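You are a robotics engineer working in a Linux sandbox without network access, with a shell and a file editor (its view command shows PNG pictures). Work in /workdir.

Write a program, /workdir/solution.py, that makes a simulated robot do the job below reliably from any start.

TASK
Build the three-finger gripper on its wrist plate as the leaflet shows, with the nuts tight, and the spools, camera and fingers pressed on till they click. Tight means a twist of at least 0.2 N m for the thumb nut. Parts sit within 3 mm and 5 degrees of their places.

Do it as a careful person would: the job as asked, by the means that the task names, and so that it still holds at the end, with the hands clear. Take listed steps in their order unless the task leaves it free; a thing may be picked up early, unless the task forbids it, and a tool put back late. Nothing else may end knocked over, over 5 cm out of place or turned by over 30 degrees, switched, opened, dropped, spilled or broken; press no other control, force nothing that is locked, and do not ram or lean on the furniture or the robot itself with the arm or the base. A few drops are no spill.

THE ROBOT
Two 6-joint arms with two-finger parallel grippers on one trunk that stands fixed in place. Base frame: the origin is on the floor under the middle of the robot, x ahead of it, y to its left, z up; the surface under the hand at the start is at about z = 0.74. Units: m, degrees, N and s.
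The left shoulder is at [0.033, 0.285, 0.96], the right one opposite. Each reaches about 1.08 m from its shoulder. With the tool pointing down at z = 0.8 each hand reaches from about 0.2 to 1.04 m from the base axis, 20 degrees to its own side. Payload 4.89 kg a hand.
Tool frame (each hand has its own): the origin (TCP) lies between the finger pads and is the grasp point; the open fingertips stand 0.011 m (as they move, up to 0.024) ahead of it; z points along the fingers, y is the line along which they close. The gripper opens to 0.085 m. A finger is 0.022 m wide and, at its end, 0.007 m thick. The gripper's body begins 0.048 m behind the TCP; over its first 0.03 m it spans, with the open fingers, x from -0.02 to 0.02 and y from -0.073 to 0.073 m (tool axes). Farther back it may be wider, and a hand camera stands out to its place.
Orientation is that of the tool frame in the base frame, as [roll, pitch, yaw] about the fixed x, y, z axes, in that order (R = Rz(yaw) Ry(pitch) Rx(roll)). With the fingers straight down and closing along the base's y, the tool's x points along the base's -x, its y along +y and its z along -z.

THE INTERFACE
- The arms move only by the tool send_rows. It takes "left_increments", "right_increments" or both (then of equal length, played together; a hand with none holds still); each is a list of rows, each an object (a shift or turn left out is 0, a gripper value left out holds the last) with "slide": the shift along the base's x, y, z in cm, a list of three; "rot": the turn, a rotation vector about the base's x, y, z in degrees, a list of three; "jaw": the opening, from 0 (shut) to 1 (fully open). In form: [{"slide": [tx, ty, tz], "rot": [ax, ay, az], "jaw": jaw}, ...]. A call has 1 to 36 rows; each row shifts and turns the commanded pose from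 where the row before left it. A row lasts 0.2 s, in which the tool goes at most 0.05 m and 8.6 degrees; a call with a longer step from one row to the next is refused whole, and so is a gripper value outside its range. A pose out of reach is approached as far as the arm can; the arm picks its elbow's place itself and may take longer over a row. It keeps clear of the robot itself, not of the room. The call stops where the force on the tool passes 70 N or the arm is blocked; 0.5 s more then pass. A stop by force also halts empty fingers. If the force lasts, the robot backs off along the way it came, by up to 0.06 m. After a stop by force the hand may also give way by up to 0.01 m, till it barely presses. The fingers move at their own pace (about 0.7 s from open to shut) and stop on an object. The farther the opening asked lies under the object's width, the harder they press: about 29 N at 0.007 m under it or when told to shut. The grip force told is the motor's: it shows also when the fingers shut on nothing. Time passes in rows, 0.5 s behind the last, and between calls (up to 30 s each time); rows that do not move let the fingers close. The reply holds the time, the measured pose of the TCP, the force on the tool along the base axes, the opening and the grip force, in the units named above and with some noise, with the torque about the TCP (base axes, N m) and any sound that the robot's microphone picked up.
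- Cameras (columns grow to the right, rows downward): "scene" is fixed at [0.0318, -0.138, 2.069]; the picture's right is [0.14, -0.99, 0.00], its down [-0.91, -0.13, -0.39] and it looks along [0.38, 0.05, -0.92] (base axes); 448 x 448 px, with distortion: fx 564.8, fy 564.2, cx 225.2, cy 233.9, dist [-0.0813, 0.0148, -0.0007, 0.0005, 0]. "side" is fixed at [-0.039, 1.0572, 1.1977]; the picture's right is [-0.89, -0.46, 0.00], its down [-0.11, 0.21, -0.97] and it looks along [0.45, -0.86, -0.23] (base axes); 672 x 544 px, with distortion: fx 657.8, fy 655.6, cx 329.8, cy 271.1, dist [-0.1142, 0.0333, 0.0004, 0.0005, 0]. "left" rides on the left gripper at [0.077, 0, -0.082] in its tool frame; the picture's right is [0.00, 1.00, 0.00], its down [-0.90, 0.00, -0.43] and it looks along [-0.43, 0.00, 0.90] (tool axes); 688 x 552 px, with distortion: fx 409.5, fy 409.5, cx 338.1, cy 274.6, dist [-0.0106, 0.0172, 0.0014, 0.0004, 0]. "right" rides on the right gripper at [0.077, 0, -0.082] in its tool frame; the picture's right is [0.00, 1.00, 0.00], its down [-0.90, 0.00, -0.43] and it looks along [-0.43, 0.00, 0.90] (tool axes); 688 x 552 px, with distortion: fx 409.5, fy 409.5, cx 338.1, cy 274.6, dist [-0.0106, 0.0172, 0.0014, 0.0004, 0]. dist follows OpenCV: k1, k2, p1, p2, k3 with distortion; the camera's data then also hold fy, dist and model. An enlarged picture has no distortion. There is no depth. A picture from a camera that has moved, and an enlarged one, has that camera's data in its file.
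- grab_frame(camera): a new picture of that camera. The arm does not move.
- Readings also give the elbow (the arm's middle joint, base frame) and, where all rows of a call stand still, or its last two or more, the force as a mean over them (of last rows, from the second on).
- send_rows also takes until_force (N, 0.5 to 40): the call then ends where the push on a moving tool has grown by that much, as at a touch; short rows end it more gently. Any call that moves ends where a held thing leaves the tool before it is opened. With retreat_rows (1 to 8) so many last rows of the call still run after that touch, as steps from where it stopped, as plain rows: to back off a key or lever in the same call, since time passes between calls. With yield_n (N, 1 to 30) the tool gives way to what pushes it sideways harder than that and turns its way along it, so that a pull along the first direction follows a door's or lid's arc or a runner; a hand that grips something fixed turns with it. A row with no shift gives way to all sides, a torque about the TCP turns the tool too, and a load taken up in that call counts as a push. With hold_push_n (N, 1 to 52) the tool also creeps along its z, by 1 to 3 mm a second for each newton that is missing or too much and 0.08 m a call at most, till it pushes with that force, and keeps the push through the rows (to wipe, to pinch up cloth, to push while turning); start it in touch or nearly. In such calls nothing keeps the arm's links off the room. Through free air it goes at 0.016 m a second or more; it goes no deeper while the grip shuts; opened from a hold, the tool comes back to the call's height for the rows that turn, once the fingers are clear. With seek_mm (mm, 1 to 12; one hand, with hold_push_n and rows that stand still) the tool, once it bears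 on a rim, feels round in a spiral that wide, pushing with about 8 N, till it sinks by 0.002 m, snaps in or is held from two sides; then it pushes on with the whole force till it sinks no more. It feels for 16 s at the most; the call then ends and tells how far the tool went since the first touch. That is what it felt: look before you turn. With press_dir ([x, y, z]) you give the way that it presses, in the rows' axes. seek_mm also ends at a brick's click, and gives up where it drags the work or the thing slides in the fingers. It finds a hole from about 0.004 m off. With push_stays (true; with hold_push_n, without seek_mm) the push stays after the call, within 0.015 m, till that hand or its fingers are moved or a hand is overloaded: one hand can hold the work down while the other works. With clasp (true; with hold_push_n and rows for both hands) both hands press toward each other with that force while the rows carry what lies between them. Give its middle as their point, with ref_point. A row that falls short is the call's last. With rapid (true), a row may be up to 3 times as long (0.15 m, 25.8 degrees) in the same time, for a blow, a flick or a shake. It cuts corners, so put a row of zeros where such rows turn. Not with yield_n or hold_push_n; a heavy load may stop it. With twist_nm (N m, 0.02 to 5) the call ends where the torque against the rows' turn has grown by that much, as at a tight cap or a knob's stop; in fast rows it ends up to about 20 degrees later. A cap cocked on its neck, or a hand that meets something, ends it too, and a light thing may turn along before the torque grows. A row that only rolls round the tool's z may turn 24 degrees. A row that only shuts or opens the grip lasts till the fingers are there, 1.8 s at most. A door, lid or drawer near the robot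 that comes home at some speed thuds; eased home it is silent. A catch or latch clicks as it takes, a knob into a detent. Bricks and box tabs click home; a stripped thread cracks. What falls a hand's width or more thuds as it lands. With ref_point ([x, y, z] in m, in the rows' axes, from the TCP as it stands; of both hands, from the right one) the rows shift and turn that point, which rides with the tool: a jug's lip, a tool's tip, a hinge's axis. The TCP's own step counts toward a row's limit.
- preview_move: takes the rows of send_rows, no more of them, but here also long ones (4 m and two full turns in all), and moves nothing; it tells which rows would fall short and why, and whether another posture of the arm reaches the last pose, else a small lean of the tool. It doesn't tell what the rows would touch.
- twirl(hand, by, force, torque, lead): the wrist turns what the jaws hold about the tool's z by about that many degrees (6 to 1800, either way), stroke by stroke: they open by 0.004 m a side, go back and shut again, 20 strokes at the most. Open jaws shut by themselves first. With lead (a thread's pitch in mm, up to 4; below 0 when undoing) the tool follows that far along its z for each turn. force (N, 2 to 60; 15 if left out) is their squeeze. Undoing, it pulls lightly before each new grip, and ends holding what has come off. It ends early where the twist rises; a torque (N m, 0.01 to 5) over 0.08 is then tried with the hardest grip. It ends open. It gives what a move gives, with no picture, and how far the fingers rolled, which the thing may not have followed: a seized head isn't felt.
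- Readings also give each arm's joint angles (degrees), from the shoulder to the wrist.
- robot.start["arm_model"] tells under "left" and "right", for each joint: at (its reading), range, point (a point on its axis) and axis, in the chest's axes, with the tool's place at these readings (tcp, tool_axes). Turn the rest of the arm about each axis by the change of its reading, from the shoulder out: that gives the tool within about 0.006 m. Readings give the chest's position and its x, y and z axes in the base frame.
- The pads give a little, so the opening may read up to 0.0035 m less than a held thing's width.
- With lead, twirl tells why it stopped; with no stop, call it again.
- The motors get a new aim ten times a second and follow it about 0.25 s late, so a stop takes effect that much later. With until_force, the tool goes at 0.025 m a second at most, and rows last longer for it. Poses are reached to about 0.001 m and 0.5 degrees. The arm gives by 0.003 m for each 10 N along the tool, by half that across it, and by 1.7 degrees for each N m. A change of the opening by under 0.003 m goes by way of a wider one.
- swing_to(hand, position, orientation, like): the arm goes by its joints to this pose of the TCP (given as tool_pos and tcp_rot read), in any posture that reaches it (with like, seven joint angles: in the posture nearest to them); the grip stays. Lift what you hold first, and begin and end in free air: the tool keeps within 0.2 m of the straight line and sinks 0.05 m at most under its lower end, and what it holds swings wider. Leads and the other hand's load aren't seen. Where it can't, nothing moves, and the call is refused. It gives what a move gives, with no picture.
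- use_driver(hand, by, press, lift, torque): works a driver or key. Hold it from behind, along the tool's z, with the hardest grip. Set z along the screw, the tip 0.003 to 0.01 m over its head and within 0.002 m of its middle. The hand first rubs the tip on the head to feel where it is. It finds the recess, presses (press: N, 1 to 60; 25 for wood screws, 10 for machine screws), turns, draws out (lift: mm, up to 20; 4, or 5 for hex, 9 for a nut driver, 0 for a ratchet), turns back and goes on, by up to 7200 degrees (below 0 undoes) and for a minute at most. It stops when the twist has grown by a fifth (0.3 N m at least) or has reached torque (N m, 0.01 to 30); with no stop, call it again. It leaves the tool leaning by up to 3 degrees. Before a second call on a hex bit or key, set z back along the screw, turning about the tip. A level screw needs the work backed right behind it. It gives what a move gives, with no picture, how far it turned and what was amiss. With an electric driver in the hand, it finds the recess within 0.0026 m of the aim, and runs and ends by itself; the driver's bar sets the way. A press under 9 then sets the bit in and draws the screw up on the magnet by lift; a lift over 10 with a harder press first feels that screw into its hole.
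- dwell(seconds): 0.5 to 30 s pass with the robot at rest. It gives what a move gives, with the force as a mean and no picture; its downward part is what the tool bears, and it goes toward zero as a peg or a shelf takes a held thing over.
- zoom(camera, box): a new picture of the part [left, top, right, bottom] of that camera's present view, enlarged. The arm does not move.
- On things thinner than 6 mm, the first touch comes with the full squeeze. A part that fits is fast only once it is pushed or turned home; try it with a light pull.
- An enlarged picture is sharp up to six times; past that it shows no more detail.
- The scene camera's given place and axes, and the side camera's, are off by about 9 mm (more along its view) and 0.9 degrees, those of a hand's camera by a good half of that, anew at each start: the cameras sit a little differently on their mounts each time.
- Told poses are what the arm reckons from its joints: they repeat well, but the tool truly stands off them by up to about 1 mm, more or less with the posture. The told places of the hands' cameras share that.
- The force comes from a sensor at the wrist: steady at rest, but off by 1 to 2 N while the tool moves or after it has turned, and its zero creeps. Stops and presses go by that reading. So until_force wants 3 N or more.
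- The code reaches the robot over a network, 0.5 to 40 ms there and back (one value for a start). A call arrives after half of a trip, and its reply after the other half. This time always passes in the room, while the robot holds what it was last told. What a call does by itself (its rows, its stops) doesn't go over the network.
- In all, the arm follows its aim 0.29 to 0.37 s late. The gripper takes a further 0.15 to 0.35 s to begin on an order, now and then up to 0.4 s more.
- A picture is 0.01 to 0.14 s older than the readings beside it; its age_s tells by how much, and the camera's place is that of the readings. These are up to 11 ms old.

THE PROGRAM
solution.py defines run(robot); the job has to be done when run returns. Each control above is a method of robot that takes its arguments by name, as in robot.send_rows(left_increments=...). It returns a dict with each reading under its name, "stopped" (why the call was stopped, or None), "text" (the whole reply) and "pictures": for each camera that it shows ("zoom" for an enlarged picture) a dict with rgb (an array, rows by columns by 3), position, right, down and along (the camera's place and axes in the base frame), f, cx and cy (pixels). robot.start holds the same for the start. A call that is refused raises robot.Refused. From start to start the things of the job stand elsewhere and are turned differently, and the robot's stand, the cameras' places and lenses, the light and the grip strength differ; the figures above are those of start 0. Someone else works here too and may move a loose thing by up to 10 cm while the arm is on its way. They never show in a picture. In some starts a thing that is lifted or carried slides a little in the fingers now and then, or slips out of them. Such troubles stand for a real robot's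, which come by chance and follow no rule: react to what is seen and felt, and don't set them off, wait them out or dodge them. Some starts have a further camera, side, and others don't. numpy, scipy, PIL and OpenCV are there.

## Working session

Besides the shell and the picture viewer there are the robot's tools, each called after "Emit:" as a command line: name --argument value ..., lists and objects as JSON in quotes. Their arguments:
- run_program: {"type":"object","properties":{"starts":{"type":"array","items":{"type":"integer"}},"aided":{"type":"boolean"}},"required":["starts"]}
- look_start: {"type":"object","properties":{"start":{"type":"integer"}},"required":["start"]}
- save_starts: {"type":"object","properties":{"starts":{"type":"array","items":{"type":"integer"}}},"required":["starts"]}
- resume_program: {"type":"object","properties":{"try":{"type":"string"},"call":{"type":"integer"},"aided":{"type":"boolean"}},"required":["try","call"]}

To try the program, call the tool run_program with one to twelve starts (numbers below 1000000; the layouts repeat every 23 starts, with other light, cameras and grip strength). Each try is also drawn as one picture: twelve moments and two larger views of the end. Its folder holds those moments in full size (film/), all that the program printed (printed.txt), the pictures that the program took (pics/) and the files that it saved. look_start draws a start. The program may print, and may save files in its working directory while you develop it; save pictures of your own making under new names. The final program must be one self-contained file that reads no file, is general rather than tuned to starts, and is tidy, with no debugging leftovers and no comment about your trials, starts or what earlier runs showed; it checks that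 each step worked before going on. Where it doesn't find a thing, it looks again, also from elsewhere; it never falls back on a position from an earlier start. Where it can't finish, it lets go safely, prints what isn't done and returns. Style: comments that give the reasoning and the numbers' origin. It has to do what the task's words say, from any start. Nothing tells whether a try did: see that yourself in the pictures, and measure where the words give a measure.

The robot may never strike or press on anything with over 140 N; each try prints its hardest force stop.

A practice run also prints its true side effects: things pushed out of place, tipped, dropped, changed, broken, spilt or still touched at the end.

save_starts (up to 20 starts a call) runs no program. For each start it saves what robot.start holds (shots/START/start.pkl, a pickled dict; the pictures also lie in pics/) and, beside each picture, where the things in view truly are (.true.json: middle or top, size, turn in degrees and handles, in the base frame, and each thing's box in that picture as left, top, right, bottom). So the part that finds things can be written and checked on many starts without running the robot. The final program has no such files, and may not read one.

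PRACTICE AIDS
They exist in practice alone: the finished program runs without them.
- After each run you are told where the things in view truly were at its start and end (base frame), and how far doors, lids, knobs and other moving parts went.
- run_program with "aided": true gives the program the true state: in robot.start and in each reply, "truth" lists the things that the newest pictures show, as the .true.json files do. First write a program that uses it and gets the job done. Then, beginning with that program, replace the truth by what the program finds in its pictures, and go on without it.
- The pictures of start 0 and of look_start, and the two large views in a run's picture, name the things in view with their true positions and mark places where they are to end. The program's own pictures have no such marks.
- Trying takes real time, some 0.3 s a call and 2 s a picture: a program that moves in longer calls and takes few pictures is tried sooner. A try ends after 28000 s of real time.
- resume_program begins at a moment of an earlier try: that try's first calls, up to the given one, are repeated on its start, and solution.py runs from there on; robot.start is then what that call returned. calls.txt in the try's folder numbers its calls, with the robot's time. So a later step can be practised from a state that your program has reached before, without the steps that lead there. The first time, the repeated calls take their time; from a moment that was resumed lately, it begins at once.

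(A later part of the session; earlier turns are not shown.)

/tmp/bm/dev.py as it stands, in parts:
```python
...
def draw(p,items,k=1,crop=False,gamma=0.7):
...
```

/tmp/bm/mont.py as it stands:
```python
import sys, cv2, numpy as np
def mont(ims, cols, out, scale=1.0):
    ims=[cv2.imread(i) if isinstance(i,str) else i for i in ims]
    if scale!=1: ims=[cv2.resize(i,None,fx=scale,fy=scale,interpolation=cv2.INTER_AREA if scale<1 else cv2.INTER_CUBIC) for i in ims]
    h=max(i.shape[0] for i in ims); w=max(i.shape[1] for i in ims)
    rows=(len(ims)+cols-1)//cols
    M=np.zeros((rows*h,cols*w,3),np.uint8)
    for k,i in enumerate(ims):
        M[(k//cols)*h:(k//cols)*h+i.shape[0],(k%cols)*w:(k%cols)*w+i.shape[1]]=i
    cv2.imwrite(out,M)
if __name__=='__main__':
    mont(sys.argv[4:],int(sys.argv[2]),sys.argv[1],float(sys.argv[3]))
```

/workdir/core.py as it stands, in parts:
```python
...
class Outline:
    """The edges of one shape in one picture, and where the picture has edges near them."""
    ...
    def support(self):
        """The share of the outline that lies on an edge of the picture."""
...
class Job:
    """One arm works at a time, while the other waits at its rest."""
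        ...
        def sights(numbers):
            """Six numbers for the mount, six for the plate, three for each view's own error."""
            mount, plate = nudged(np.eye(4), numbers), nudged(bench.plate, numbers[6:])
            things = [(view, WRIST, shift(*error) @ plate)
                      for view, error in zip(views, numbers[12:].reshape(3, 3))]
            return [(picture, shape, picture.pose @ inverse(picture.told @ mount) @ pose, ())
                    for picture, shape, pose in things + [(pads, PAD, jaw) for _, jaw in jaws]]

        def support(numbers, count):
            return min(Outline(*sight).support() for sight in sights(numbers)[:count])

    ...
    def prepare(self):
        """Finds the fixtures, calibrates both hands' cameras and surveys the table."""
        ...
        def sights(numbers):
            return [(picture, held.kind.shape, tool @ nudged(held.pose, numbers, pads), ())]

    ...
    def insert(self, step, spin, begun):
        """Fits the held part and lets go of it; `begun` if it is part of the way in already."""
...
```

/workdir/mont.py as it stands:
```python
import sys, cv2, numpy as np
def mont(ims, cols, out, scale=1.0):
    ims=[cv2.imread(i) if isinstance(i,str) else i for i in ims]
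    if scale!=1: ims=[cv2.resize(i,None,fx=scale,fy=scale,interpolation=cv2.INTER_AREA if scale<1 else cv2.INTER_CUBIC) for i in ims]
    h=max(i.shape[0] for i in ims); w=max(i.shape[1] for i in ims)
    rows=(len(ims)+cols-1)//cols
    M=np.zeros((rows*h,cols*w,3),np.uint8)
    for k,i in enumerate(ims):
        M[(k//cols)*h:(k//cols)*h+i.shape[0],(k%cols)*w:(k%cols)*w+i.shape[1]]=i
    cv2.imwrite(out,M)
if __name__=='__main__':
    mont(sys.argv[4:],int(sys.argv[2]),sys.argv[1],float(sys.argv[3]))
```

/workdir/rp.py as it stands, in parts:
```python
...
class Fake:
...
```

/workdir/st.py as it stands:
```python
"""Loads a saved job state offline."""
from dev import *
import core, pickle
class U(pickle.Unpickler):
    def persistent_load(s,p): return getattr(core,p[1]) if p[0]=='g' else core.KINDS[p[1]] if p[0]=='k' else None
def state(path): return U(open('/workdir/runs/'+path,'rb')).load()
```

Emit:
run_program --starts '[20,21,22,32,42,517,1234,2718,3141,5005,7777,9001]'

```text
start 20: the program ran to its end; ended at 1267 s after 382 calls; force stops 0; side effects: none; picture: runs/025_start20/film.png
truly, at the start (base frame, m): servo motor middle [0.434, -0.069, 0.762], turned -143.0 degrees; spacer pillar middle [0.528, -0.175, 0.761], turned 161.0 degrees; servo motor middle [0.686, -0.102, 0.762], turned -46.0 degrees; spacer pillar middle [0.537, 0.015, 0.761], turned -6.0 degrees; servo motor middle [0.717, -0.174, 0.762], turned -71.0 degrees; spacer pillar middle [0.741, 0.028, 0.761], turned 40.0 degrees; palm plate middle [0.697, -0.452, 0.753], turned 108.0 degrees; finger tip middle [0.597, -0.001, 0.752], turned -163.0 degrees; finger tip middle [0.816, -0.022, 0.752], turned -116.0 degrees; finger tip middle [0.493, -0.126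, 0.752], turned -85.0 degrees; tendon spool middle [0.496, 0.087, 0.746], turned -158.0 degrees; tendon spool middle [0.694, -0.044, 0.746], turned -171.0 degrees; tendon spool middle [0.742, -0.038, 0.746], turned 4.0 degrees; thumb nut middle [0.412, -0.526, 0.751], turned -19.0 degrees; thumb nut middle [0.583, -0.547, 0.751], turned -136.0 degrees; thumb nut middle [0.754, -0.235, 0.751], turned 12.0 degrees
truly, at the end (base frame, m): servo motor middle [0.607, -0.219, 0.78], turned -90.0 degrees; spacer pillar middle [0.579, -0.194, 0.789], turned 101.0 degrees; servo motor middle [0.607, -0.28, 0.78], turned -90.0 degrees; spacer pillar middle [0.661, -0.25, 0.789], turned -36.0 degrees; servo motor middle [0.607, -0.25, 0.78], turned -90.0 degrees; spacer pillar middle [0.58, -0.306, 0.789], turned 31.0 degrees; palm plate middle [0.619, -0.249, 0.823], turned -90.0 degrees; finger tip middle [0.576, -0.249, 0.906], turned 168.0 degrees; finger tip middle [0.635, -0.213, 0.906], turned -116.0 degrees; finger tip middle [0.635, -0.285, 0.906], turned -99.0 degrees; tendon spool middle [0.616, -0.28, 0.8], turned -142.0 degrees; tendon spool middle [0.616, -0.219, 0.8], turned -126.0 degrees; tendon spool middle [0.616, -0.25, 0.8], turned 34.0 degrees; thumb nut middle [0.579, -0.306, 0.827], turned -3.0 degrees; thumb nut middle [0.66, -0.25, 0.827], turned -117.0 degrees; thumb nut middle [0.579, -0.194, 0.827], turned 16.0 degrees
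pillar: it slipped out of the fingers
pillar: it slipped out of the fingers
pillar: it slipped out of the fingers
pillar: it slipped out of the fingers
pillar: it is not where it was seen
The gripper is built.

start 21: the program ran to its end; ended at 1070 s after 300 calls; force stops 0; side effects: none; picture: runs/025_start21/film.png
truly, at the start (base frame, m): servo motor middle [0.342, 0.056, 0.762], turned 8.0 degrees; spacer pillar middle [0.313, -0.238, 0.761], turned 44.0 degrees; servo motor middle [0.505, 0.091, 0.762], turned -120.0 degrees; spacer pillar middle [0.637, -0.073, 0.761], turned 65.0 degrees; servo motor middle [0.661, 0.084, 0.762], turned -59.0 degrees; spacer pillar middle [0.486, 0.029, 0.761], turned 30.0 degrees; palm plate middle [0.639, -0.482, 0.753], turned -21.0 degrees; finger tip middle [0.412, 0.118, 0.752], turned 141.0 degrees; finger tip middle [0.548, 0.028, 0.752], turned -143.0 degrees; finger tip middle [0.329, -0.075, 0.752], turned -25.0 degrees; tendon spool middle [0.387, 0.05, 0.746], turned -113.0 degrees; tendon spool middle [0.575, -0.094, 0.746], turned -72.0 degrees; tendon spool middle [0.355, 0.144, 0.746], turned -77.0 degrees; thumb nut middle [0.35, -0.184, 0.751], turned -66.0 degrees; thumb nut middle [0.478, -0.43, 0.751], turned 101.0 degrees; thumb nut middle [0.568, -0.246, 0.751], turned 55.0 degrees
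truly, at the end (base frame, m): servo motor middle [0.507, -0.181, 0.78], turned -90.0 degrees; spacer pillar middle [0.56, -0.15, 0.789], turned 42.0 degrees; servo motor middle [0.507, -0.118, 0.78], turned -90.0 degrees; spacer pillar middle [0.479, -0.205, 0.789], turned 95.0 degrees; servo motor middle [0.507, -0.15, 0.78], turned -89.0 degrees; spacer pillar middle [0.479, -0.094, 0.789], turned -45.0 degrees; palm plate middle [0.519, -0.15, 0.823], turned -90.0 degrees; finger tip middle [0.476, -0.149, 0.906], turned 111.0 degrees; finger tip middle [0.535, -0.114, 0.906], turned -157.0 degrees; finger tip middle [0.535, -0.185, 0.906], turned -37.0 degrees; tendon spool middle [0.516, -0.15, 0.8], turned -113.0 degrees; tendon spool middle [0.516, -0.181, 0.8], turned -54.0 degrees; tendon spool middle [0.516, -0.118, 0.8], turned -62.0 degrees; thumb nut middle [0.479, -0.094, 0.827], turned -69.0 degrees; thumb nut middle [0.56, -0.15, 0.827], turned 177.0 degrees; thumb nut middle [0.479, -0.206, 0.827], turned 115.0 degrees
The gripper is built.

start 22: the program ran to its end; ended at 1160 s after 339 calls; force stops 0; side effects: none; picture: runs/025_start22/film.png
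truly, at the start (base frame, m): servo motor middle [0.609, -0.105, 0.762], turned -138.0 degrees; spacer pillar middle [0.422, 0.108, 0.761], turned -29.0 degrees; servo motor middle [0.283, 0.15, 0.762], turned 111.0 degrees; spacer pillar middle [0.67, 0.044, 0.761], turned -178.0 degrees; servo motor middle [0.409, 0.163, 0.762], turned -52.0 degrees; spacer pillar middle [0.307, 0.023, 0.761], turned -57.0 degrees; palm plate middle [0.545, -0.361, 0.753], turned 122.0 degrees; finger tip middle [0.627, -0.157, 0.752], turned 9.0 degrees; finger tip middle [0.59, -0.034, 0.752], turned 88.0 degrees; finger tip middle [0.651, 0.137, 0.752], turned -41.0 degrees; tendon spool middle [0.698, 0.118, 0.746], turned -140.0 degrees; tendon spool middle [0.389, -0.126, 0.746], turned 124.0 degrees; tendon spool middle [0.445, -0.05, 0.746], turned -103.0 degrees; thumb nut middle [0.324, -0.213, 0.751], turned -160.0 degrees; thumb nut middle [0.314, -0.388, 0.751], turned -123.0 degrees; thumb nut middle [0.562, -0.481, 0.751], turned -170.0 degrees
truly, at the end (base frame, m): servo motor middle [0.507, -0.119, 0.78], turned -90.0 degrees; spacer pillar middle [0.56, -0.149, 0.789], turned -60.0 degrees; servo motor middle [0.507, -0.18, 0.78], turned -90.0 degrees; spacer pillar middle [0.479, -0.094, 0.789], turned 101.0 degrees; servo motor middle [0.507, -0.15, 0.78], turned -90.0 degrees; spacer pillar middle [0.479, -0.206, 0.789], turned -31.0 degrees; palm plate middle [0.519, -0.149, 0.823], turned -90.0 degrees; finger tip middle [0.536, -0.185, 0.906], turned -123.0 degrees; finger tip middle [0.535, -0.113, 0.906], turned 74.0 degrees; finger tip middle [0.477, -0.15, 0.906], turned -56.0 degrees; tendon spool middle [0.516, -0.15, 0.8], turned -171.0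 degrees; tendon spool middle [0.516, -0.119, 0.8], turned 109.0 degrees; tendon spool middle [0.516, -0.18, 0.8], turned -118.0 degrees; thumb nut middle [0.56, -0.15, 0.827], turned -115.0 degrees; thumb nut middle [0.479, -0.206, 0.827], turned -121.0 degrees; thumb nut middle [0.479, -0.094, 0.827], turned -138.0 degrees
pillar: it slipped out of the fingers
pillar: it slipped out of the fingers
pillar: it slipped out of the fingers
The gripper is built.

start 32: the program ran to its end; ended at 80 s after 41 calls; force stops 0; side effects: none; picture: runs/025_start32/film.png
truly, at the start (base frame, m): servo motor middle [0.379, -0.228, 0.762], turned 135.0 degrees; spacer pillar middle [0.389, -0.108, 0.761], turned -160.0 degrees; servo motor middle [0.513, 0.073, 0.762], turned 162.0 degrees; spacer pillar middle [0.637, 0.1, 0.761], turned 27.0 degrees; servo motor middle [0.546, 0.145, 0.762], turned -19.0 degrees; spacer pillar middle [0.344, 0.001, 0.761], turned 79.0 degrees; palm plate middle [0.665, -0.144, 0.753], turned 85.0 degrees; finger tip middle [0.402, -0.032, 0.752], turned 114.0 degrees; finger tip middle [0.721, -0.008, 0.752], turned 12.0 degrees; finger tip middle [0.843, 0.129, 0.752], turned -118.0 degrees; tendon spool middle [0.44, 0.193, 0.746], turned -135.0 degrees; tendon spool middle [0.623, 0.15, 0.746], turned -146.0 degrees; tendon spool middle [0.489, 0.24, 0.746], turned 179.0 degrees; thumb nut middle [0.502, -0.223, 0.751], turned -102.0 degrees; thumb nut middle [0.715, -0.337, 0.751], turned -120.0 degrees; thumb nut middle [0.505, -0.471, 0.751], turned -40.0 degrees
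truly, at the end (base frame, m): servo motor middle [0.379, -0.228, 0.762], turned 135.0 degrees; spacer pillar middle [0.389, -0.108, 0.761], turned -160.0 degrees; servo motor middle [0.513, 0.073, 0.762], turned 162.0 degrees; spacer pillar middle [0.637, 0.1, 0.761], turned 27.0 degrees; servo motor middle [0.546, 0.145, 0.762], turned -19.0 degrees; spacer pillar middle [0.344, 0.001, 0.761], turned 79.0 degrees; palm plate middle [0.665, -0.144, 0.753], turned 85.0 degrees; finger tip middle [0.402, -0.032, 0.752], turned 114.0 degrees; finger tip middle [0.721, -0.008, 0.752], turned 12.0 degrees; finger tip middle [0.843, 0.129, 0.752], turned -118.0 degrees; tendon spool middle [0.44, 0.193, 0.746], turned -135.0 degrees; tendon spool middle [0.623, 0.15, 0.746], turned -146.0 degrees; tendon spool middle [0.489, 0.24, 0.746], turned 179.0 degrees; thumb nut middle [0.502, -0.223, 0.751], turned -102.0 degrees; thumb nut middle [0.715, -0.337, 0.751], turned -120.0 degrees; thumb nut middle [0.505, -0.471, 0.751], turned -40.0 degrees
Stopped: the wrist plate does not show clearly
Not fitted: servo, servo, servo, spool, spool, spool, pillar, pillar, pillar, palm plate, thumb nut, thumb nut, thumb nut, camera, thumb, finger, finger, finger tip, finger tip, finger tip

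start 42: the program ran to its end; ended at 1089 s after 324 calls; force stops 0; side effects: none; picture: runs/025_start42/film.png
truly, at the start (base frame, m): servo motor middle [0.569, 0.057, 0.762], turned -74.0 degrees; spacer pillar middle [0.542, 0.126, 0.761], turned -128.0 degrees; servo motor middle [0.488, -0.068, 0.762], turned -136.0 degrees; spacer pillar middle [0.469, 0.043, 0.761], turned -96.0 degrees; servo motor middle [0.589, -0.017, 0.762], turned -168.0 degrees; spacer pillar middle [0.332, -0.191, 0.761], turned 19.0 degrees; palm plate middle [0.672, -0.168, 0.753], turned 94.0 degrees; finger tip middle [0.438, -0.096, 0.752], turned -174.0 degrees; finger tip middle [0.413, -0.023, 0.752], turned -72.0 degrees; finger tip middle [0.453, -0.137, 0.752], turned 47.0 degrees; tendon spool middle [0.409, -0.162, 0.746], turned -88.0 degrees; tendon spool middle [0.521, -0.012, 0.746], turned -92.0 degrees; tendon spool middle [0.672, 0.008, 0.746], turned 112.0 degrees; thumb nut middle [0.525, -0.301, 0.751], turned 175.0 degrees; thumb nut middle [0.496, -0.237, 0.751], turned 146.0 degrees; thumb nut middle [0.638, -0.439, 0.751], turned 130.0 degrees
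truly, at the end (base frame, m): servo motor middle [0.557, -0.15, 0.78], turned -90.0 degrees; spacer pillar middle [0.529, -0.094, 0.789], turned 142.0 degrees; servo motor middle [0.557, -0.181, 0.78], turned -90.0 degrees; spacer pillar middle [0.529, -0.206, 0.789], turned -81.0 degrees; servo motor middle [0.557, -0.119, 0.78], turned -90.0 degrees; spacer pillar middle [0.61, -0.15, 0.789], turned 21.0 degrees; palm plate middle [0.569, -0.15, 0.823], turned -90.0 degrees; finger tip middle [0.585, -0.114, 0.906], turned -144.0 degrees; finger tip middle [0.526, -0.15, 0.906], turned -87.0 degrees; finger tip middle [0.585, -0.186, 0.906], turned 92.0 degrees; tendon spool middle [0.566, -0.119, 0.8], turned -42.0 degrees; tendon spool middle [0.566, -0.15, 0.8], turned -78.0 degrees; tendon spool middle [0.566, -0.181, 0.8], turned 141.0 degrees; thumb nut middle [0.529, -0.094, 0.827], turned 141.0 degrees; thumb nut middle [0.529, -0.206, 0.827], turned 103.0 degrees; thumb nut middle [0.61, -0.15, 0.827], turned -159.0 degrees
spool: the fingers did not close on it
The gripper is built.

start 517: the program ran to its end; ended at 1134 s after 315 calls; force stops 0; side effects: none; picture: runs/025_start517/film.png
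truly, at the start (base frame, m): servo motor middle [0.475, 0.044, 0.762], turned 74.0 degrees; spacer pillar middle [0.529, 0.062, 0.761], turned -4.0 degrees; servo motor middle [0.255, -0.181, 0.762], turned -115.0 degrees; spacer pillar middle [0.367, 0.048, 0.761], turned 58.0 degrees; servo motor middle [0.58, 0.127, 0.762], turned 40.0 degrees; spacer pillar middle [0.605, -0.007, 0.761], turned 116.0 degrees; palm plate middle [0.53, -0.455, 0.753], turned 6.0 degrees; finger tip middle [0.489, 0.121, 0.752], turned 68.0 degrees; finger tip middle [0.317, -0.189, 0.752], turned 12.0 degrees; finger tip middle [0.346, 0.175, 0.752], turned 69.0 degrees; tendon spool middle [0.663, 0.17, 0.746], turned 136.0 degrees; tendon spool middle [0.367, -0.126, 0.746], turned 42.0 degrees; tendon spool middle [0.378, -0.059, 0.746], turned 100.0 degrees; thumb nut middle [0.408, -0.482, 0.751], turned -75.0 degrees; thumb nut middle [0.276, -0.329, 0.751], turned -52.0 degrees; thumb nut middle [0.558, -0.137, 0.751], turned 117.0 degrees
truly, at the end (base frame, m): servo motor middle [0.457, -0.181, 0.78], turned -90.0 degrees; spacer pillar middle [0.429, -0.206, 0.789], turned 11.0 degrees; servo motor middle [0.457, -0.15, 0.78], turned -90.0 degrees; spacer pillar middle [0.51, -0.149, 0.789], turned 28.0 degrees; servo motor middle [0.457, -0.119, 0.78], turned -90.0 degrees; spacer pillar middle [0.43, -0.094, 0.789], turned 41.0 degrees; palm plate middle [0.469, -0.149, 0.823], turned -90.0 degrees; finger tip middle [0.426, -0.15, 0.906], turned 38.0 degrees; finger tip middle [0.485, -0.113, 0.906], turned 11.0 degrees; finger tip middle [0.485, -0.185, 0.906], turned 39.0 degrees; tendon spool middle [0.466, -0.119, 0.8], turned 166.0 degrees; tendon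 spool middle [0.466, -0.15, 0.8], turned 57.0 degrees; tendon spool middle [0.466, -0.181, 0.8], turned 114.0 degrees; thumb nut middle [0.51, -0.15, 0.827], turned 32.0 degrees; thumb nut middle [0.429, -0.206, 0.827], turned -19.0 degrees; thumb nut middle [0.429, -0.094, 0.827], turned -46.0 degrees
spool: it is not where it was seen
spool: it is not where it was seen
The gripper is built.

start 1234: the program ran to its end; ended at 1173 s after 371 calls; force stops 0; side effects: none; picture: runs/025_start1234/film.png
truly, at the start (base frame, m): servo motor middle [0.632, -0.054, 0.762], turned 95.0 degrees; spacer pillar middle [0.725, 0.055, 0.761], turned -60.0 degrees; servo motor middle [0.392, -0.001, 0.762], turned 41.0 degrees; spacer pillar middle [0.76, 0.175, 0.761], turned -114.0 degrees; servo motor middle [0.357, -0.103, 0.762], turned -29.0 degrees; spacer pillar middle [0.502, -0.123, 0.761], turned 159.0 degrees; palm plate middle [0.762, -0.486, 0.753], turned 75.0 degrees; finger tip middle [0.603, 0.117, 0.752], turned 63.0 degrees; finger tip middle [0.494, 0.208, 0.752], turned 19.0 degrees; finger tip middle [0.592, 0.037, 0.752], turned -65.0 degrees; tendon spool middle [0.486, -0.283, 0.746], turned -2.0 degrees; tendon spool middle [0.643, -0.201, 0.746], turned -160.0 degrees; tendon spool middle [0.614, -0.105, 0.746], turned -25.0 degrees; thumb nut middle [0.506, -0.352, 0.751], turned -145.0 degrees; thumb nut middle [0.444, -0.19, 0.751], turned -123.0 degrees; thumb nut middle [0.598, -0.376, 0.751], turned -66.0 degrees
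truly, at the end (base frame, m): servo motor middle [0.557, -0.231, 0.78], turned -90.0 degrees; spacer pillar middle [0.61, -0.2, 0.789], turned -75.0 degrees; servo motor middle [0.557, -0.169, 0.78], turned -90.0 degrees; spacer pillar middle [0.529, -0.256, 0.789], turned 156.0 degrees; servo motor middle [0.557, -0.2, 0.78], turned -90.0 degrees; spacer pillar middle [0.529, -0.144, 0.789], turned 142.0 degrees; palm plate middle [0.568, -0.2, 0.823], turned -90.0 degrees; finger tip middle [0.585, -0.237, 0.906], turned 33.0 degrees; finger tip middle [0.585, -0.165, 0.906], turned -11.0 degrees; finger tip middle [0.526, -0.201, 0.906], turned -80.0 degrees; tendon spool middle [0.566, -0.169, 0.8], turned 58.0 degrees; tendon spool middle [0.566, -0.231, 0.8], turned -100.0 degrees; tendon spool middle [0.566, -0.2, 0.8], turned 5.0 degrees; thumb nut middle [0.529, -0.256, 0.827], turned 90.0 degrees; thumb nut middle [0.61, -0.2, 0.827], turned -78.0 degrees; thumb nut middle [0.529, -0.144, 0.827], turned -52.0 degrees
palm plate: it does not sit between the fingers as it should
thumb nut: it slipped out of the fingers
The gripper is built.

start 2718: the program ran to its end; ended at 1409 s after 441 calls; force stops 0; side effects: none; picture: runs/025_start2718/film.png
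truly, at the start (base frame, m): servo motor middle [0.266, -0.224, 0.762], turned -96.0 degrees; spacer pillar middle [0.582, -0.11, 0.761], turned 113.0 degrees; servo motor middle [0.308, -0.036, 0.762], turned -119.0 degrees; spacer pillar middle [0.249, -0.062, 0.761], turned -130.0 degrees; servo motor middle [0.529, -0.046, 0.762], turned 89.0 degrees; spacer pillar middle [0.501, 0.183, 0.761], turned 4.0 degrees; palm plate middle [0.528, -0.28, 0.753], turned 141.0 degrees; finger tip middle [0.456, 0.129, 0.752], turned -180.0 degrees; finger tip middle [0.391, -0.039, 0.752], turned -71.0 degrees; finger tip middle [0.251, -0.008, 0.752], turned -176.0 degrees; tendon spool middle [0.449, 0.257, 0.746], turned 168.0 degrees; tendon spool middle [0.27, 0.248, 0.746], turned -89.0 degrees; tendon spool middle [0.286, 0.191, 0.746], turned 40.0 degrees; thumb nut middle [0.246, -0.28, 0.751], turned 31.0 degrees; thumb nut middle [0.341, -0.449, 0.751], turned 14.0 degrees; thumb nut middle [0.315, -0.147, 0.751], turned -148.0 degrees
truly, at the end (base frame, m): servo motor middle [0.457, -0.1, 0.78], turned -90.0 degrees; spacer pillar middle [0.429, -0.156, 0.789], turned 143.0 degrees; servo motor middle [0.457, -0.069, 0.78], turned -90.0 degrees; spacer pillar middle [0.429, -0.044, 0.789], turned -70.0 degrees; servo motor middle [0.457, -0.131, 0.78], turned -90.0 degrees; spacer pillar middle [0.51, -0.1, 0.789], turned -26.0 degrees; palm plate middle [0.469, -0.1, 0.823], turned -90.0 degrees; finger tip middle [0.426, -0.1, 0.906], turned 163.0 degrees; finger tip middle [0.485, -0.137, 0.906], turned -26.0 degrees; finger tip middle [0.486, -0.064, 0.906], turned -176.0 degrees; tendon spool middle [0.466, -0.1, 0.8], turned 167.0 degrees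; tendon spool middle [0.466, -0.131, 0.8], turned -163.0 degrees; tendon spool middle [0.466, -0.069, 0.8], turned -5.0 degrees; thumb nut middle [0.429, -0.156, 0.827], turned 57.0 degrees; thumb nut middle [0.51, -0.1, 0.827], turned 117.0 degrees; thumb nut middle [0.429, -0.044, 0.827], turned -93.0 degrees
servo: it slipped out of the fingers
thumb nut: it slipped out of the fingers
The gripper is built.

start 3141: the program ran to its end; ended at 1228 s after 359 calls; force stops 0; side effects: none; picture: runs/025_start3141/film.png
truly, at the start (base frame, m): servo motor middle [0.448, 0.001, 0.762], turned 146.0 degrees; spacer pillar middle [0.534, 0.111, 0.761], turned 10.0 degrees; servo motor middle [0.56, -0.026, 0.762], turned 119.0 degrees; spacer pillar middle [0.583, 0.038, 0.761], turned 89.0 degrees; servo motor middle [0.364, 0.147, 0.762], turned 137.0 degrees; spacer pillar middle [0.58, -0.105, 0.761], turned 87.0 degrees; palm plate middle [0.584, -0.306, 0.753], turned 156.0 degrees; finger tip middle [0.332, -0.165, 0.752], turned 54.0 degrees; finger tip middle [0.369, -0.016, 0.752], turned -62.0 degrees; finger tip middle [0.317, -0.1, 0.752], turned -153.0 degrees; tendon spool middle [0.292, -0.001, 0.746], turned -26.0 degrees; tendon spool middle [0.397, -0.085, 0.746], turned -122.0 degrees; tendon spool middle [0.425, 0.091, 0.746], turned -68.0 degrees; thumb nut middle [0.465, -0.449, 0.751], turned -87.0 degrees; thumb nut middle [0.29, -0.453, 0.751], turned 166.0 degrees; thumb nut middle [0.439, -0.193, 0.751], turned 71.0 degrees
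truly, at the end (base frame, m): servo motor middle [0.507, -0.15, 0.78], turned -90.0 degrees; spacer pillar middle [0.479, -0.094, 0.789], turned -80.0 degrees; servo motor middle [0.507, -0.119, 0.78], turned -90.0 degrees; spacer pillar middle [0.56, -0.15, 0.789], turned 74.0 degrees; servo motor middle [0.507, -0.181, 0.78], turned -90.0 degrees; spacer pillar middle [0.479, -0.206, 0.789], turned 87.0 degrees; palm plate middle [0.519, -0.15, 0.823], turned -90.0 degrees; finger tip middle [0.535, -0.114, 0.906], turned 40.0 degrees; finger tip middle [0.535, -0.186, 0.906], turned -92.0 degrees; finger tip middle [0.476, -0.15, 0.906], turned -167.0 degrees; tendon spool middle [0.516, -0.119, 0.8], turned 4.0 degrees; tendon spool middle [0.516, -0.15, 0.8], turned -107.0 degrees; tendon spool middle [0.516, -0.181, 0.8], turned -52.0 degrees; thumb nut middle [0.56, -0.15, 0.827], turned -10.0 degrees; thumb nut middle [0.479, -0.206, 0.827], turned -156.0 degrees; thumb nut middle [0.479, -0.094, 0.827], turned 116.0 degrees
spool: the fingers did not close on it
thumb nut: the fingers did not get down beside it
thumb nut: the fingers did not get down beside it
The gripper is built.

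start 5005: the program ran to its end; ended at 1101 s after 319 calls; force stops 0; side effects: none; picture: runs/025_start5005/film.png
truly, at the start (base frame, m): servo motor middle [0.398, -0.168, 0.762], turned -28.0 degrees; spacer pillar middle [0.482, 0.043, 0.761], turned 136.0 degrees; servo motor middle [0.312, 0.039, 0.762], turned 19.0 degrees; spacer pillar middle [0.54, 0.158, 0.761], turned 89.0 degrees; servo motor middle [0.516, 0.22, 0.762], turned 81.0 degrees; spacer pillar middle [0.441, 0.064, 0.761], turned 169.0 degrees; palm plate middle [0.616, -0.376, 0.753], turned -93.0 degrees; finger tip middle [0.381, -0.053, 0.752], turned -67.0 degrees; finger tip middle [0.658, 0.042, 0.752], turned -163.0 degrees; finger tip middle [0.547, 0.039, 0.752], turned -108.0 degrees; tendon spool middle [0.538, -0.035, 0.746], turned 56.0 degrees; tendon spool middle [0.566, -0.117, 0.746], turned 64.0 degrees; tendon spool middle [0.435, -0.023, 0.746], turned -54.0 degrees; thumb nut middle [0.572, -0.271, 0.751], turned 79.0 degrees; thumb nut middle [0.294, -0.405, 0.751], turned -134.0 degrees; thumb nut middle [0.648, -0.507, 0.751], turned -111.0 degrees
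truly, at the end (base frame, m): servo motor middle [0.507, -0.2, 0.78], turned -90.0 degrees; spacer pillar middle [0.479, -0.256, 0.789], turned 61.0 degrees; servo motor middle [0.507, -0.169, 0.78], turned -90.0 degrees; spacer pillar middle [0.56, -0.2, 0.789], turned 59.0 degrees; servo motor middle [0.507, -0.231, 0.78], turned -90.0 degrees; spacer pillar middle [0.479, -0.144, 0.789], turned 154.0 degrees; palm plate middle [0.519, -0.2, 0.823], turned -90.0 degrees; finger tip middle [0.535, -0.236, 0.906], turned -96.0 degrees; finger tip middle [0.476, -0.2, 0.906], turned -178.0 degrees; finger tip middle [0.536, -0.164, 0.906], turned -122.0 degrees; tendon spool middle [0.516, -0.2, 0.8], turned 41.0 degrees; tendon spool middle [0.516, -0.231, 0.8], turned -27.0 degrees; tendon spool middle [0.516, -0.169, 0.8], turned -84.0 degrees; thumb nut middle [0.479, -0.256, 0.827], turned 77.0 degrees; thumb nut middle [0.479, -0.144, 0.827], turned -134.0 degrees; thumb nut middle [0.56, -0.2, 0.827], turned -38.0 degrees
The gripper is built.

start 7777: the program ran to its end; ended at 1454 s after 293 calls; force stops 0; side effects: none; picture: runs/025_start7777/film.png
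truly, at the start (base frame, m): servo motor middle [0.418, -0.073, 0.762], turned -12.0 degrees; spacer pillar middle [0.466, 0.029, 0.761], turned -33.0 degrees; servo motor middle [0.653, 0.103, 0.762], turned 48.0 degrees; spacer pillar middle [0.814, 0.218, 0.761], turned -69.0 degrees; servo motor middle [0.498, 0.265, 0.762], turned 31.0 degrees; spacer pillar middle [0.496, -0.122, 0.761], turned 120.0 degrees; palm plate middle [0.648, -0.257, 0.753], turned -63.0 degrees; finger tip middle [0.688, -0.082, 0.752], turned -56.0 degrees; finger tip middle [0.771, 0.184, 0.752], turned 93.0 degrees; finger tip middle [0.669, 0.05, 0.752], turned 8.0 degrees; tendon spool middle [0.43, -0.139, 0.746], turned 24.0 degrees; tendon spool middle [0.472, -0.063, 0.746], turned 146.0 degrees; tendon spool middle [0.552, 0.172, 0.746], turned 175.0 degrees; thumb nut middle [0.498, -0.545, 0.751], turned 85.0 degrees; thumb nut middle [0.491, -0.309, 0.751], turned 67.0 degrees; thumb nut middle [0.662, -0.504, 0.751], turned -86.0 degrees
truly, at the end (base frame, m): servo motor middle [0.557, -0.1, 0.78], turned -90.0 degrees; spacer pillar middle [0.61, -0.1, 0.789], turned -47.0 degrees; servo motor middle [0.557, -0.069, 0.78], turned -90.0 degrees; spacer pillar middle [0.529, -0.156, 0.789], turned -174.0 degrees; servo motor middle [0.557, -0.131, 0.78], turned -90.0 degrees; spacer pillar middle [0.529, -0.044, 0.789], turned 75.0 degrees; palm plate middle [0.569, -0.1, 0.823], turned -90.0 degrees; finger tip middle [0.585, -0.136, 0.906], turned 79.0 degrees; finger tip middle [0.586, -0.064, 0.906], turned 77.0 degrees; finger tip middle [0.526, -0.099, 0.906], turned -7.0 degrees; tendon spool middle [0.566, -0.131, 0.8], turned 39.0 degrees; tendon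 spool middle [0.566, -0.1, 0.8], turned 161.0 degrees; tendon spool middle [0.566, -0.069, 0.8], turned -171.0 degrees; thumb nut middle [0.529, -0.044, 0.827], turned 131.0 degrees; thumb nut middle [0.61, -0.1, 0.827], turned -24.0 degrees; thumb nut middle [0.529, -0.156, 0.827], turned -68.0 degrees
The gripper is built.

start 9001: the program ran to its end; ended at 1106 s after 314 calls; force stops 0; side effects: none; picture: runs/025_start9001/film.png
truly, at the start (base frame, m): servo motor middle [0.353, -0.134, 0.762], turned 135.0 degrees; spacer pillar middle [0.62, 0.021, 0.761], turned 100.0 degrees; servo motor middle [0.535, 0.144, 0.762], turned -115.0 degrees; spacer pillar middle [0.617, 0.236, 0.761], turned 14.0 degrees; servo motor middle [0.316, 0.076, 0.762], turned 94.0 degrees; spacer pillar middle [0.592, -0.122, 0.761], turned 133.0 degrees; palm plate middle [0.609, -0.253, 0.753], turned -15.0 degrees; finger tip middle [0.427, -0.02, 0.752], turned 39.0 degrees; finger tip middle [0.293, 0.148, 0.752], turned 104.0 degrees; finger tip middle [0.378, 0.095, 0.752], turned 93.0 degrees; tendon spool middle [0.296, 0.253, 0.746], turned -38.0 degrees; tendon spool middle [0.496, 0.059, 0.746], turned -59.0 degrees; tendon spool middle [0.434, 0.142, 0.746], turned 8.0 degrees; thumb nut middle [0.769, -0.338, 0.751], turned 74.0 degrees; thumb nut middle [0.633, -0.411, 0.751], turned 6.0 degrees; thumb nut middle [0.442, -0.471, 0.751], turned -22.0 degrees
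truly, at the end (base frame, m): servo motor middle [0.507, -0.069, 0.78], turned -90.0 degrees; spacer pillar middle [0.561, -0.1, 0.789], turned 100.0 degrees; servo motor middle [0.507, -0.1, 0.78], turned -90.0 degrees; spacer pillar middle [0.479, -0.044, 0.789], turned -32.0 degrees; servo motor middle [0.507, -0.131, 0.78], turned -90.0 degrees; spacer pillar middle [0.479, -0.156, 0.789], turned 43.0 degrees; palm plate middle [0.518, -0.1, 0.823], turned -90.0 degrees; finger tip middle [0.534, -0.064, 0.906], turned 69.0 degrees; finger tip middle [0.535, -0.136, 0.906], turned 89.0 degrees; finger tip middle [0.476, -0.1, 0.906], turned 78.0 degrees; tendon spool middle [0.516, -0.131, 0.8], turned -83.0 degrees; tendon spool middle [0.516, -0.069, 0.8], turned -29.0 degrees; tendon spool middle [0.516, -0.1, 0.8], turned 8.0 degrees; thumb nut middle [0.479, -0.156, 0.827], turned 70.0 degrees; thumb nut middle [0.479, -0.044, 0.827], turned 16.0 degrees; thumb nut middle [0.56, -0.1, 0.827], turned 80.0 degrees
thumb nut: it is not where it was seen
thumb nut: it is not where it was seen
The gripper is built.
```

```bash
cd /workdir && cp solution.py tmp/clean_v2.py && rm -rf tmp/src_v2 && cp -r src tmp/src_v2; ls runs/025_start20 runs/025_start20/film; cat pv.py; grep zoom runs/025_start32/calls.txt | tr '\n' ';'; python pv.py 5 0.45 25_32:1-41
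```

```text
runs/025_start20:
calls.txt
film
film.png
pics
printed.txt
solution.py

runs/025_start20/film:
00_0s.png
01_43s.png
02_72s.png
03_112s.png
04_164s.png
05_242s.png
06_313s.png
07_443s.png
08_701s.png
09_1008s.png
10_1128s.png
11_1267s.png
"""pv.py cols scale RUN:from-to ...: montage of a clean run's zoom pictures, labelled by call."""
import sys,glob,cv2,json,numpy as np
from mont import mont
def zooms(r):
    n,s=r.split('_'); run='/workdir/runs/%03d_start%s'%(int(n),s)
    calls=[int(l.split()[0]) for l in open(run+'/calls.txt') if l.split()[-1]=='zoom']
    Z=sorted(glob.glob(run+'/pics/*_zoom.png'),key=lambda s:int(s.split('/')[-1].split('_')[0]))
    return dict(zip(calls,[z[:-4] for z in Z]))
if __name__=='__main__':
    ims=[]
    for a in sys.argv[3:]:
        r,rng=a.split(':'); lo,hi=map(int,(rng+'-'+rng).split('-')[:2])
        for c,z in zooms(r).items():
            if lo<=c<=hi:
                im=(255*(cv2.imread(z+'.png')/255)**.75).astype(np.uint8); cv2.putText(im,str(c),(5,35),0,1.3,(0,255,255),3); ims.append(im)
    mont(ims,int(sys.argv[1]),'/workdir/tmp/m.png',float(sys.argv[2])); print(len(ims))
3 5.4 s zoom;5 14.2 s zoom;7 17.4 s zoom;9 21.9 s zoom;11 23.4 s zoom;13 27.2 s zoom;15 30.1 s zoom;18 38.1 s zoom;20 41.3 s zoom;22 45.8 s zoom;24 47.5 s zoom;26 50.6 s zoom;28 53.8 s zoom;30 58.3 s zoom;32 59.8 s zoom;34 64.6 s zoom;36 67.8 s zoom;38 72.3 s zoom;40 74.2 s zoom;19
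```

View /workdir/tmp/m.png

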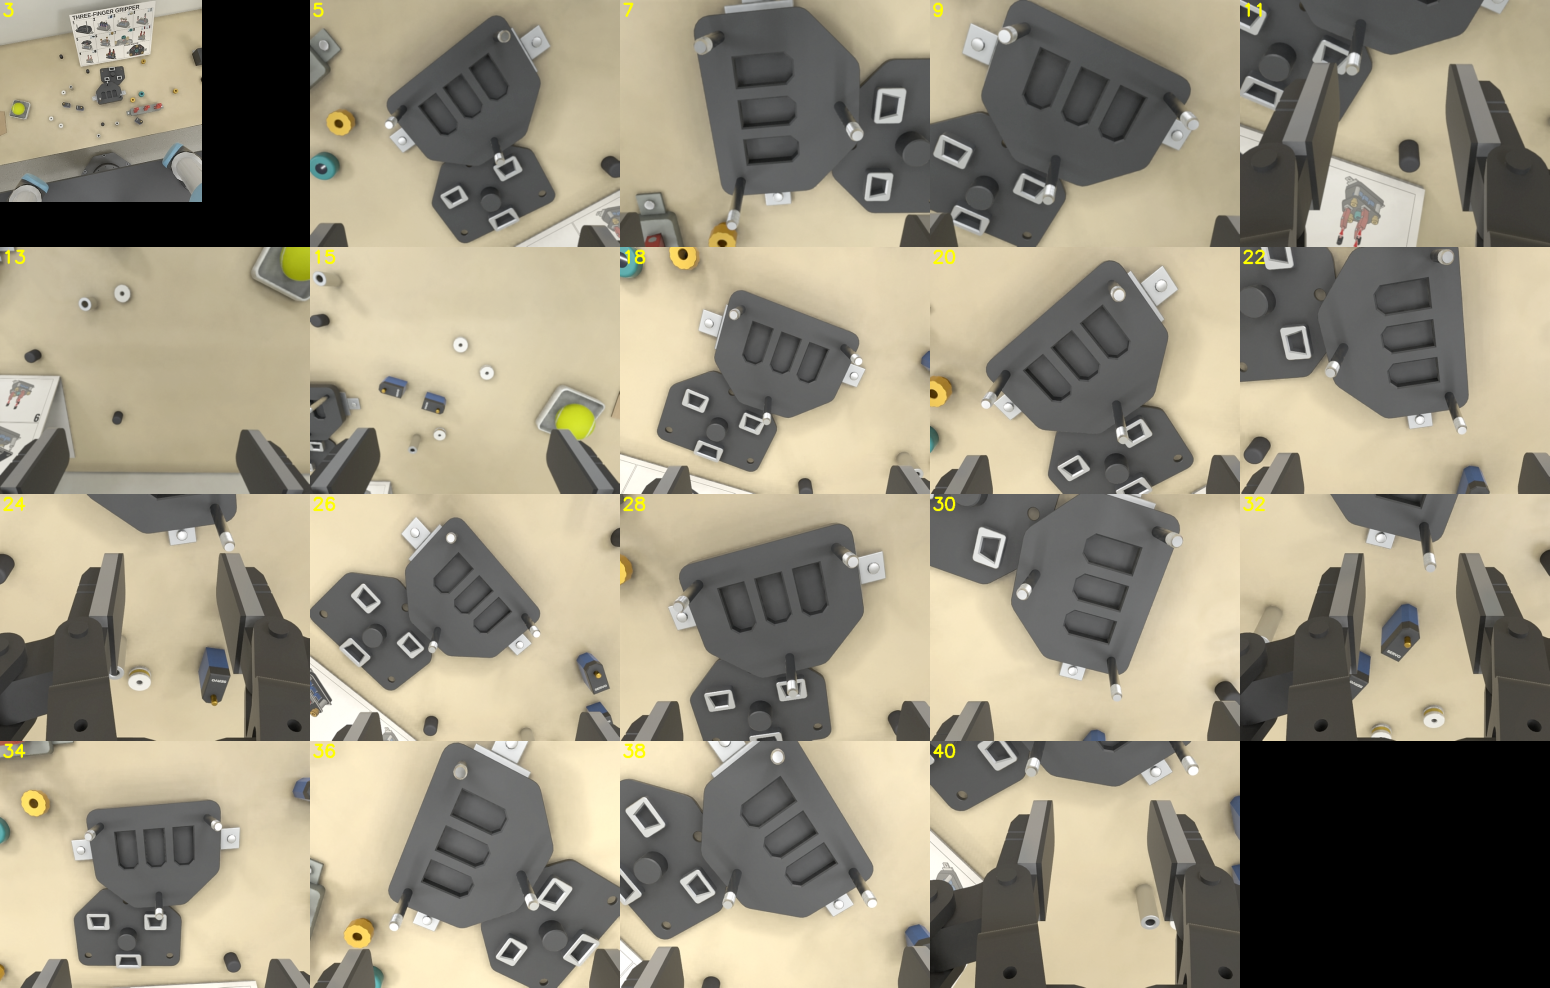

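Emit:
save_starts --starts '[32,42,517,1234,2718,3141,5005,7777,9001]'

```text
shots/32: start.pkl, pics/000_scene.true.json, pics/000_right.true.json, pics/000_left.true.json, pics/000_side.true.json
shots/42: start.pkl, pics/000_scene.true.json, pics/000_right.true.json, pics/000_left.true.json, pics/000_side.true.json
shots/517: start.pkl, pics/000_scene.true.json, pics/000_right.true.json, pics/000_left.true.json, pics/000_side.true.json
shots/1234: start.pkl, pics/000_scene.true.json, pics/000_right.true.json, pics/000_left.true.json, pics/000_side.true.json
shots/2718: start.pkl, pics/000_scene.true.json, pics/000_right.true.json, pics/000_left.true.json, pics/000_side.true.json
shots/3141: start.pkl, pics/000_scene.true.json, pics/000_right.true.json, pics/000_left.true.json, pics/000_side.true.json
shots/5005: start.pkl, pics/000_scene.true.json, pics/000_right.true.json, pics/000_left.true.json, pics/000_side.true.json
shots/7777: start.pkl, pics/000_scene.true.json, pics/000_right.true.json, pics/000_left.true.json, pics/000_side.true.json
shots/9001: start.pkl, pics/000_scene.true.json, pics/000_right.true.json, pics/000_left.true.json, pics/000_side.true.json
```

```bash
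cd /workdir && cat > /tmp/t8.py <<'EOF'
import sys,time; sys.path.insert(0,'/workdir')
from rp import *
r=sys.argv[1]; ims=[]
_adj=core.adjust
def adj(sights,spread,search,*a,**k):
    n=_adj(sights,spread,search,*a,**k)
    if len(spread)==21:
        S=sights(n); print(r,len(S),n[:12].round(1),np.round([Outline(*s).support() for s in S],2),np.round([s[0].grain for s in S],2),flush=True)
        if len(S)==5:
            for s in S[:3]: ims.append(draw(s[0],[s[1:3]]))
            ims.append(draw(S[3][0],[S[3][1:3],S[4][1:3]]))
    return n
core.adjust=adj
j=Job(Fake(r))
try: j.prepare(); print('ok',len(j.bench.loose),j.bench.plate[:3,3],j.right.error)
except Setback as e: print(e)
mont(ims,4,'tmp/m.png',.55)
EOF
OMP_NUM_THREADS=2 timeout 200 python /tmp/t8.py 25_32
```

```text
25_32 3 [ 0.5  5.3  6.7  0.  -0.1 -0.1  4.8 -3.2 -0.  -0.  -0.  -0.4] [0.82 0.92 0.82] [0.44 0.39 0.38]
25_32 3 [ 0.5  5.3  6.7  0.  -0.1 -0.1  4.8 -3.2 -0.  -0.  -0.  -0.4] [0.82 0.92 0.82] [0.44 0.39 0.38]
25_32 3 [ 0.5  5.3  6.7  0.  -0.1 -0.1  4.8 -3.2 -0.  -0.  -0.  -0.4] [0.82 0.92 0.82] [0.44 0.39 0.38]
25_32 5 [ 0.6  5.8  6.4  0.1 -0.  -0.5  4.9 -3.2  0.4 -0.  -0.   0. ] [0.82 0.92 0.82 0.91 0.9 ] [0.44 0.39 0.38 0.36 0.36]
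25_32 3 [ -5.6   4.5 -20.7  -0.1  -0.2   0.    0.8 -11.6  -0.4  -0.   -0.    0. ] [0.84 0.82 0.92] [0.45 0.42 0.37]
25_32 3 [ -5.    6.8 -12.5   0.4  -0.4  -0.3   3.1 -10.5  -0.4  -0.    0.   -0.1] [0.6  0.45 0.36] [0.45 0.42 0.37]
25_32 3 [-2.  -2.1  5.4 -0.1 -0.7 -0.2  4.7 -8.5  0.1 -0.   0.  -0.2] [0.36 0.31 0.42] [0.45 0.42 0.37]
25_32 5 [ -4.8   7.3 -18.4   0.4  -0.5   0.4   1.4 -11.3  -2.2  -0.1   0.1  -0.4] [0.83 0.78 0.83 0.57 0.66] [0.45 0.42 0.37 0.33 0.33]
25_32 3 [ -5.5   4.1 -20.7  -0.2  -0.2  -0.    3.4  -9.4  -0.4  -0.   -0.    0.1] [0.86 0.9  0.91] [0.5  0.39 0.39]
25_32 3 [ -6.3   5.3 -12.8   0.1  -0.3   0.2   5.5  -7.   -0.3   0.    0.   -0.1] [0.56 0.39 0.37] [0.5  0.39 0.39]
25_32 3 [-6.9  3.5  7.   0.5 -0.2  0.   9.5 -5.   0.  -0.  -0.   0.1] [0.37 0.26 0.3 ] [0.5  0.39 0.39]
25_32 5 [ -3.7   4.5 -18.8  -0.   -0.7   0.9   3.4  -9.   -2.1  -0.1   0.   -0.9] [0.85 0.89 0.91 0.51 0.81] [0.5  0.39 0.39 0.36 0.36]
25_32 3 [ -5.7   4.2 -20.7  -0.2  -0.2   0.   -0.9  -2.   -0.4   0.   -0.    0. ] [0.8  0.89 0.93] [0.43 0.5  0.45]
25_32 3 [ -5.6   1.2 -10.8   0.2  -0.3  -0.   -0.9  -2.   -0.2   0.   -0.    0.1] [0.46 0.5  0.55] [0.43 0.5  0.45]
25_32 3 [-3.5  4.7  3.5  0.7 -0.6 -0.2  3.6 -7.9 -0.1  0.  -0.   0.6] [0.3  0.39 0.34] [0.43 0.5  0.45]
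25_32 5 [ -6.4   7.4 -18.8   0.4  -0.1  -0.2  -0.2  -2.3  -1.7   0.    0.1   0.3] [0.79 0.81 0.79 0.68 0.36] [0.43 0.5  0.45 0.35 0.35]
the wrist plate does not show clearly
```

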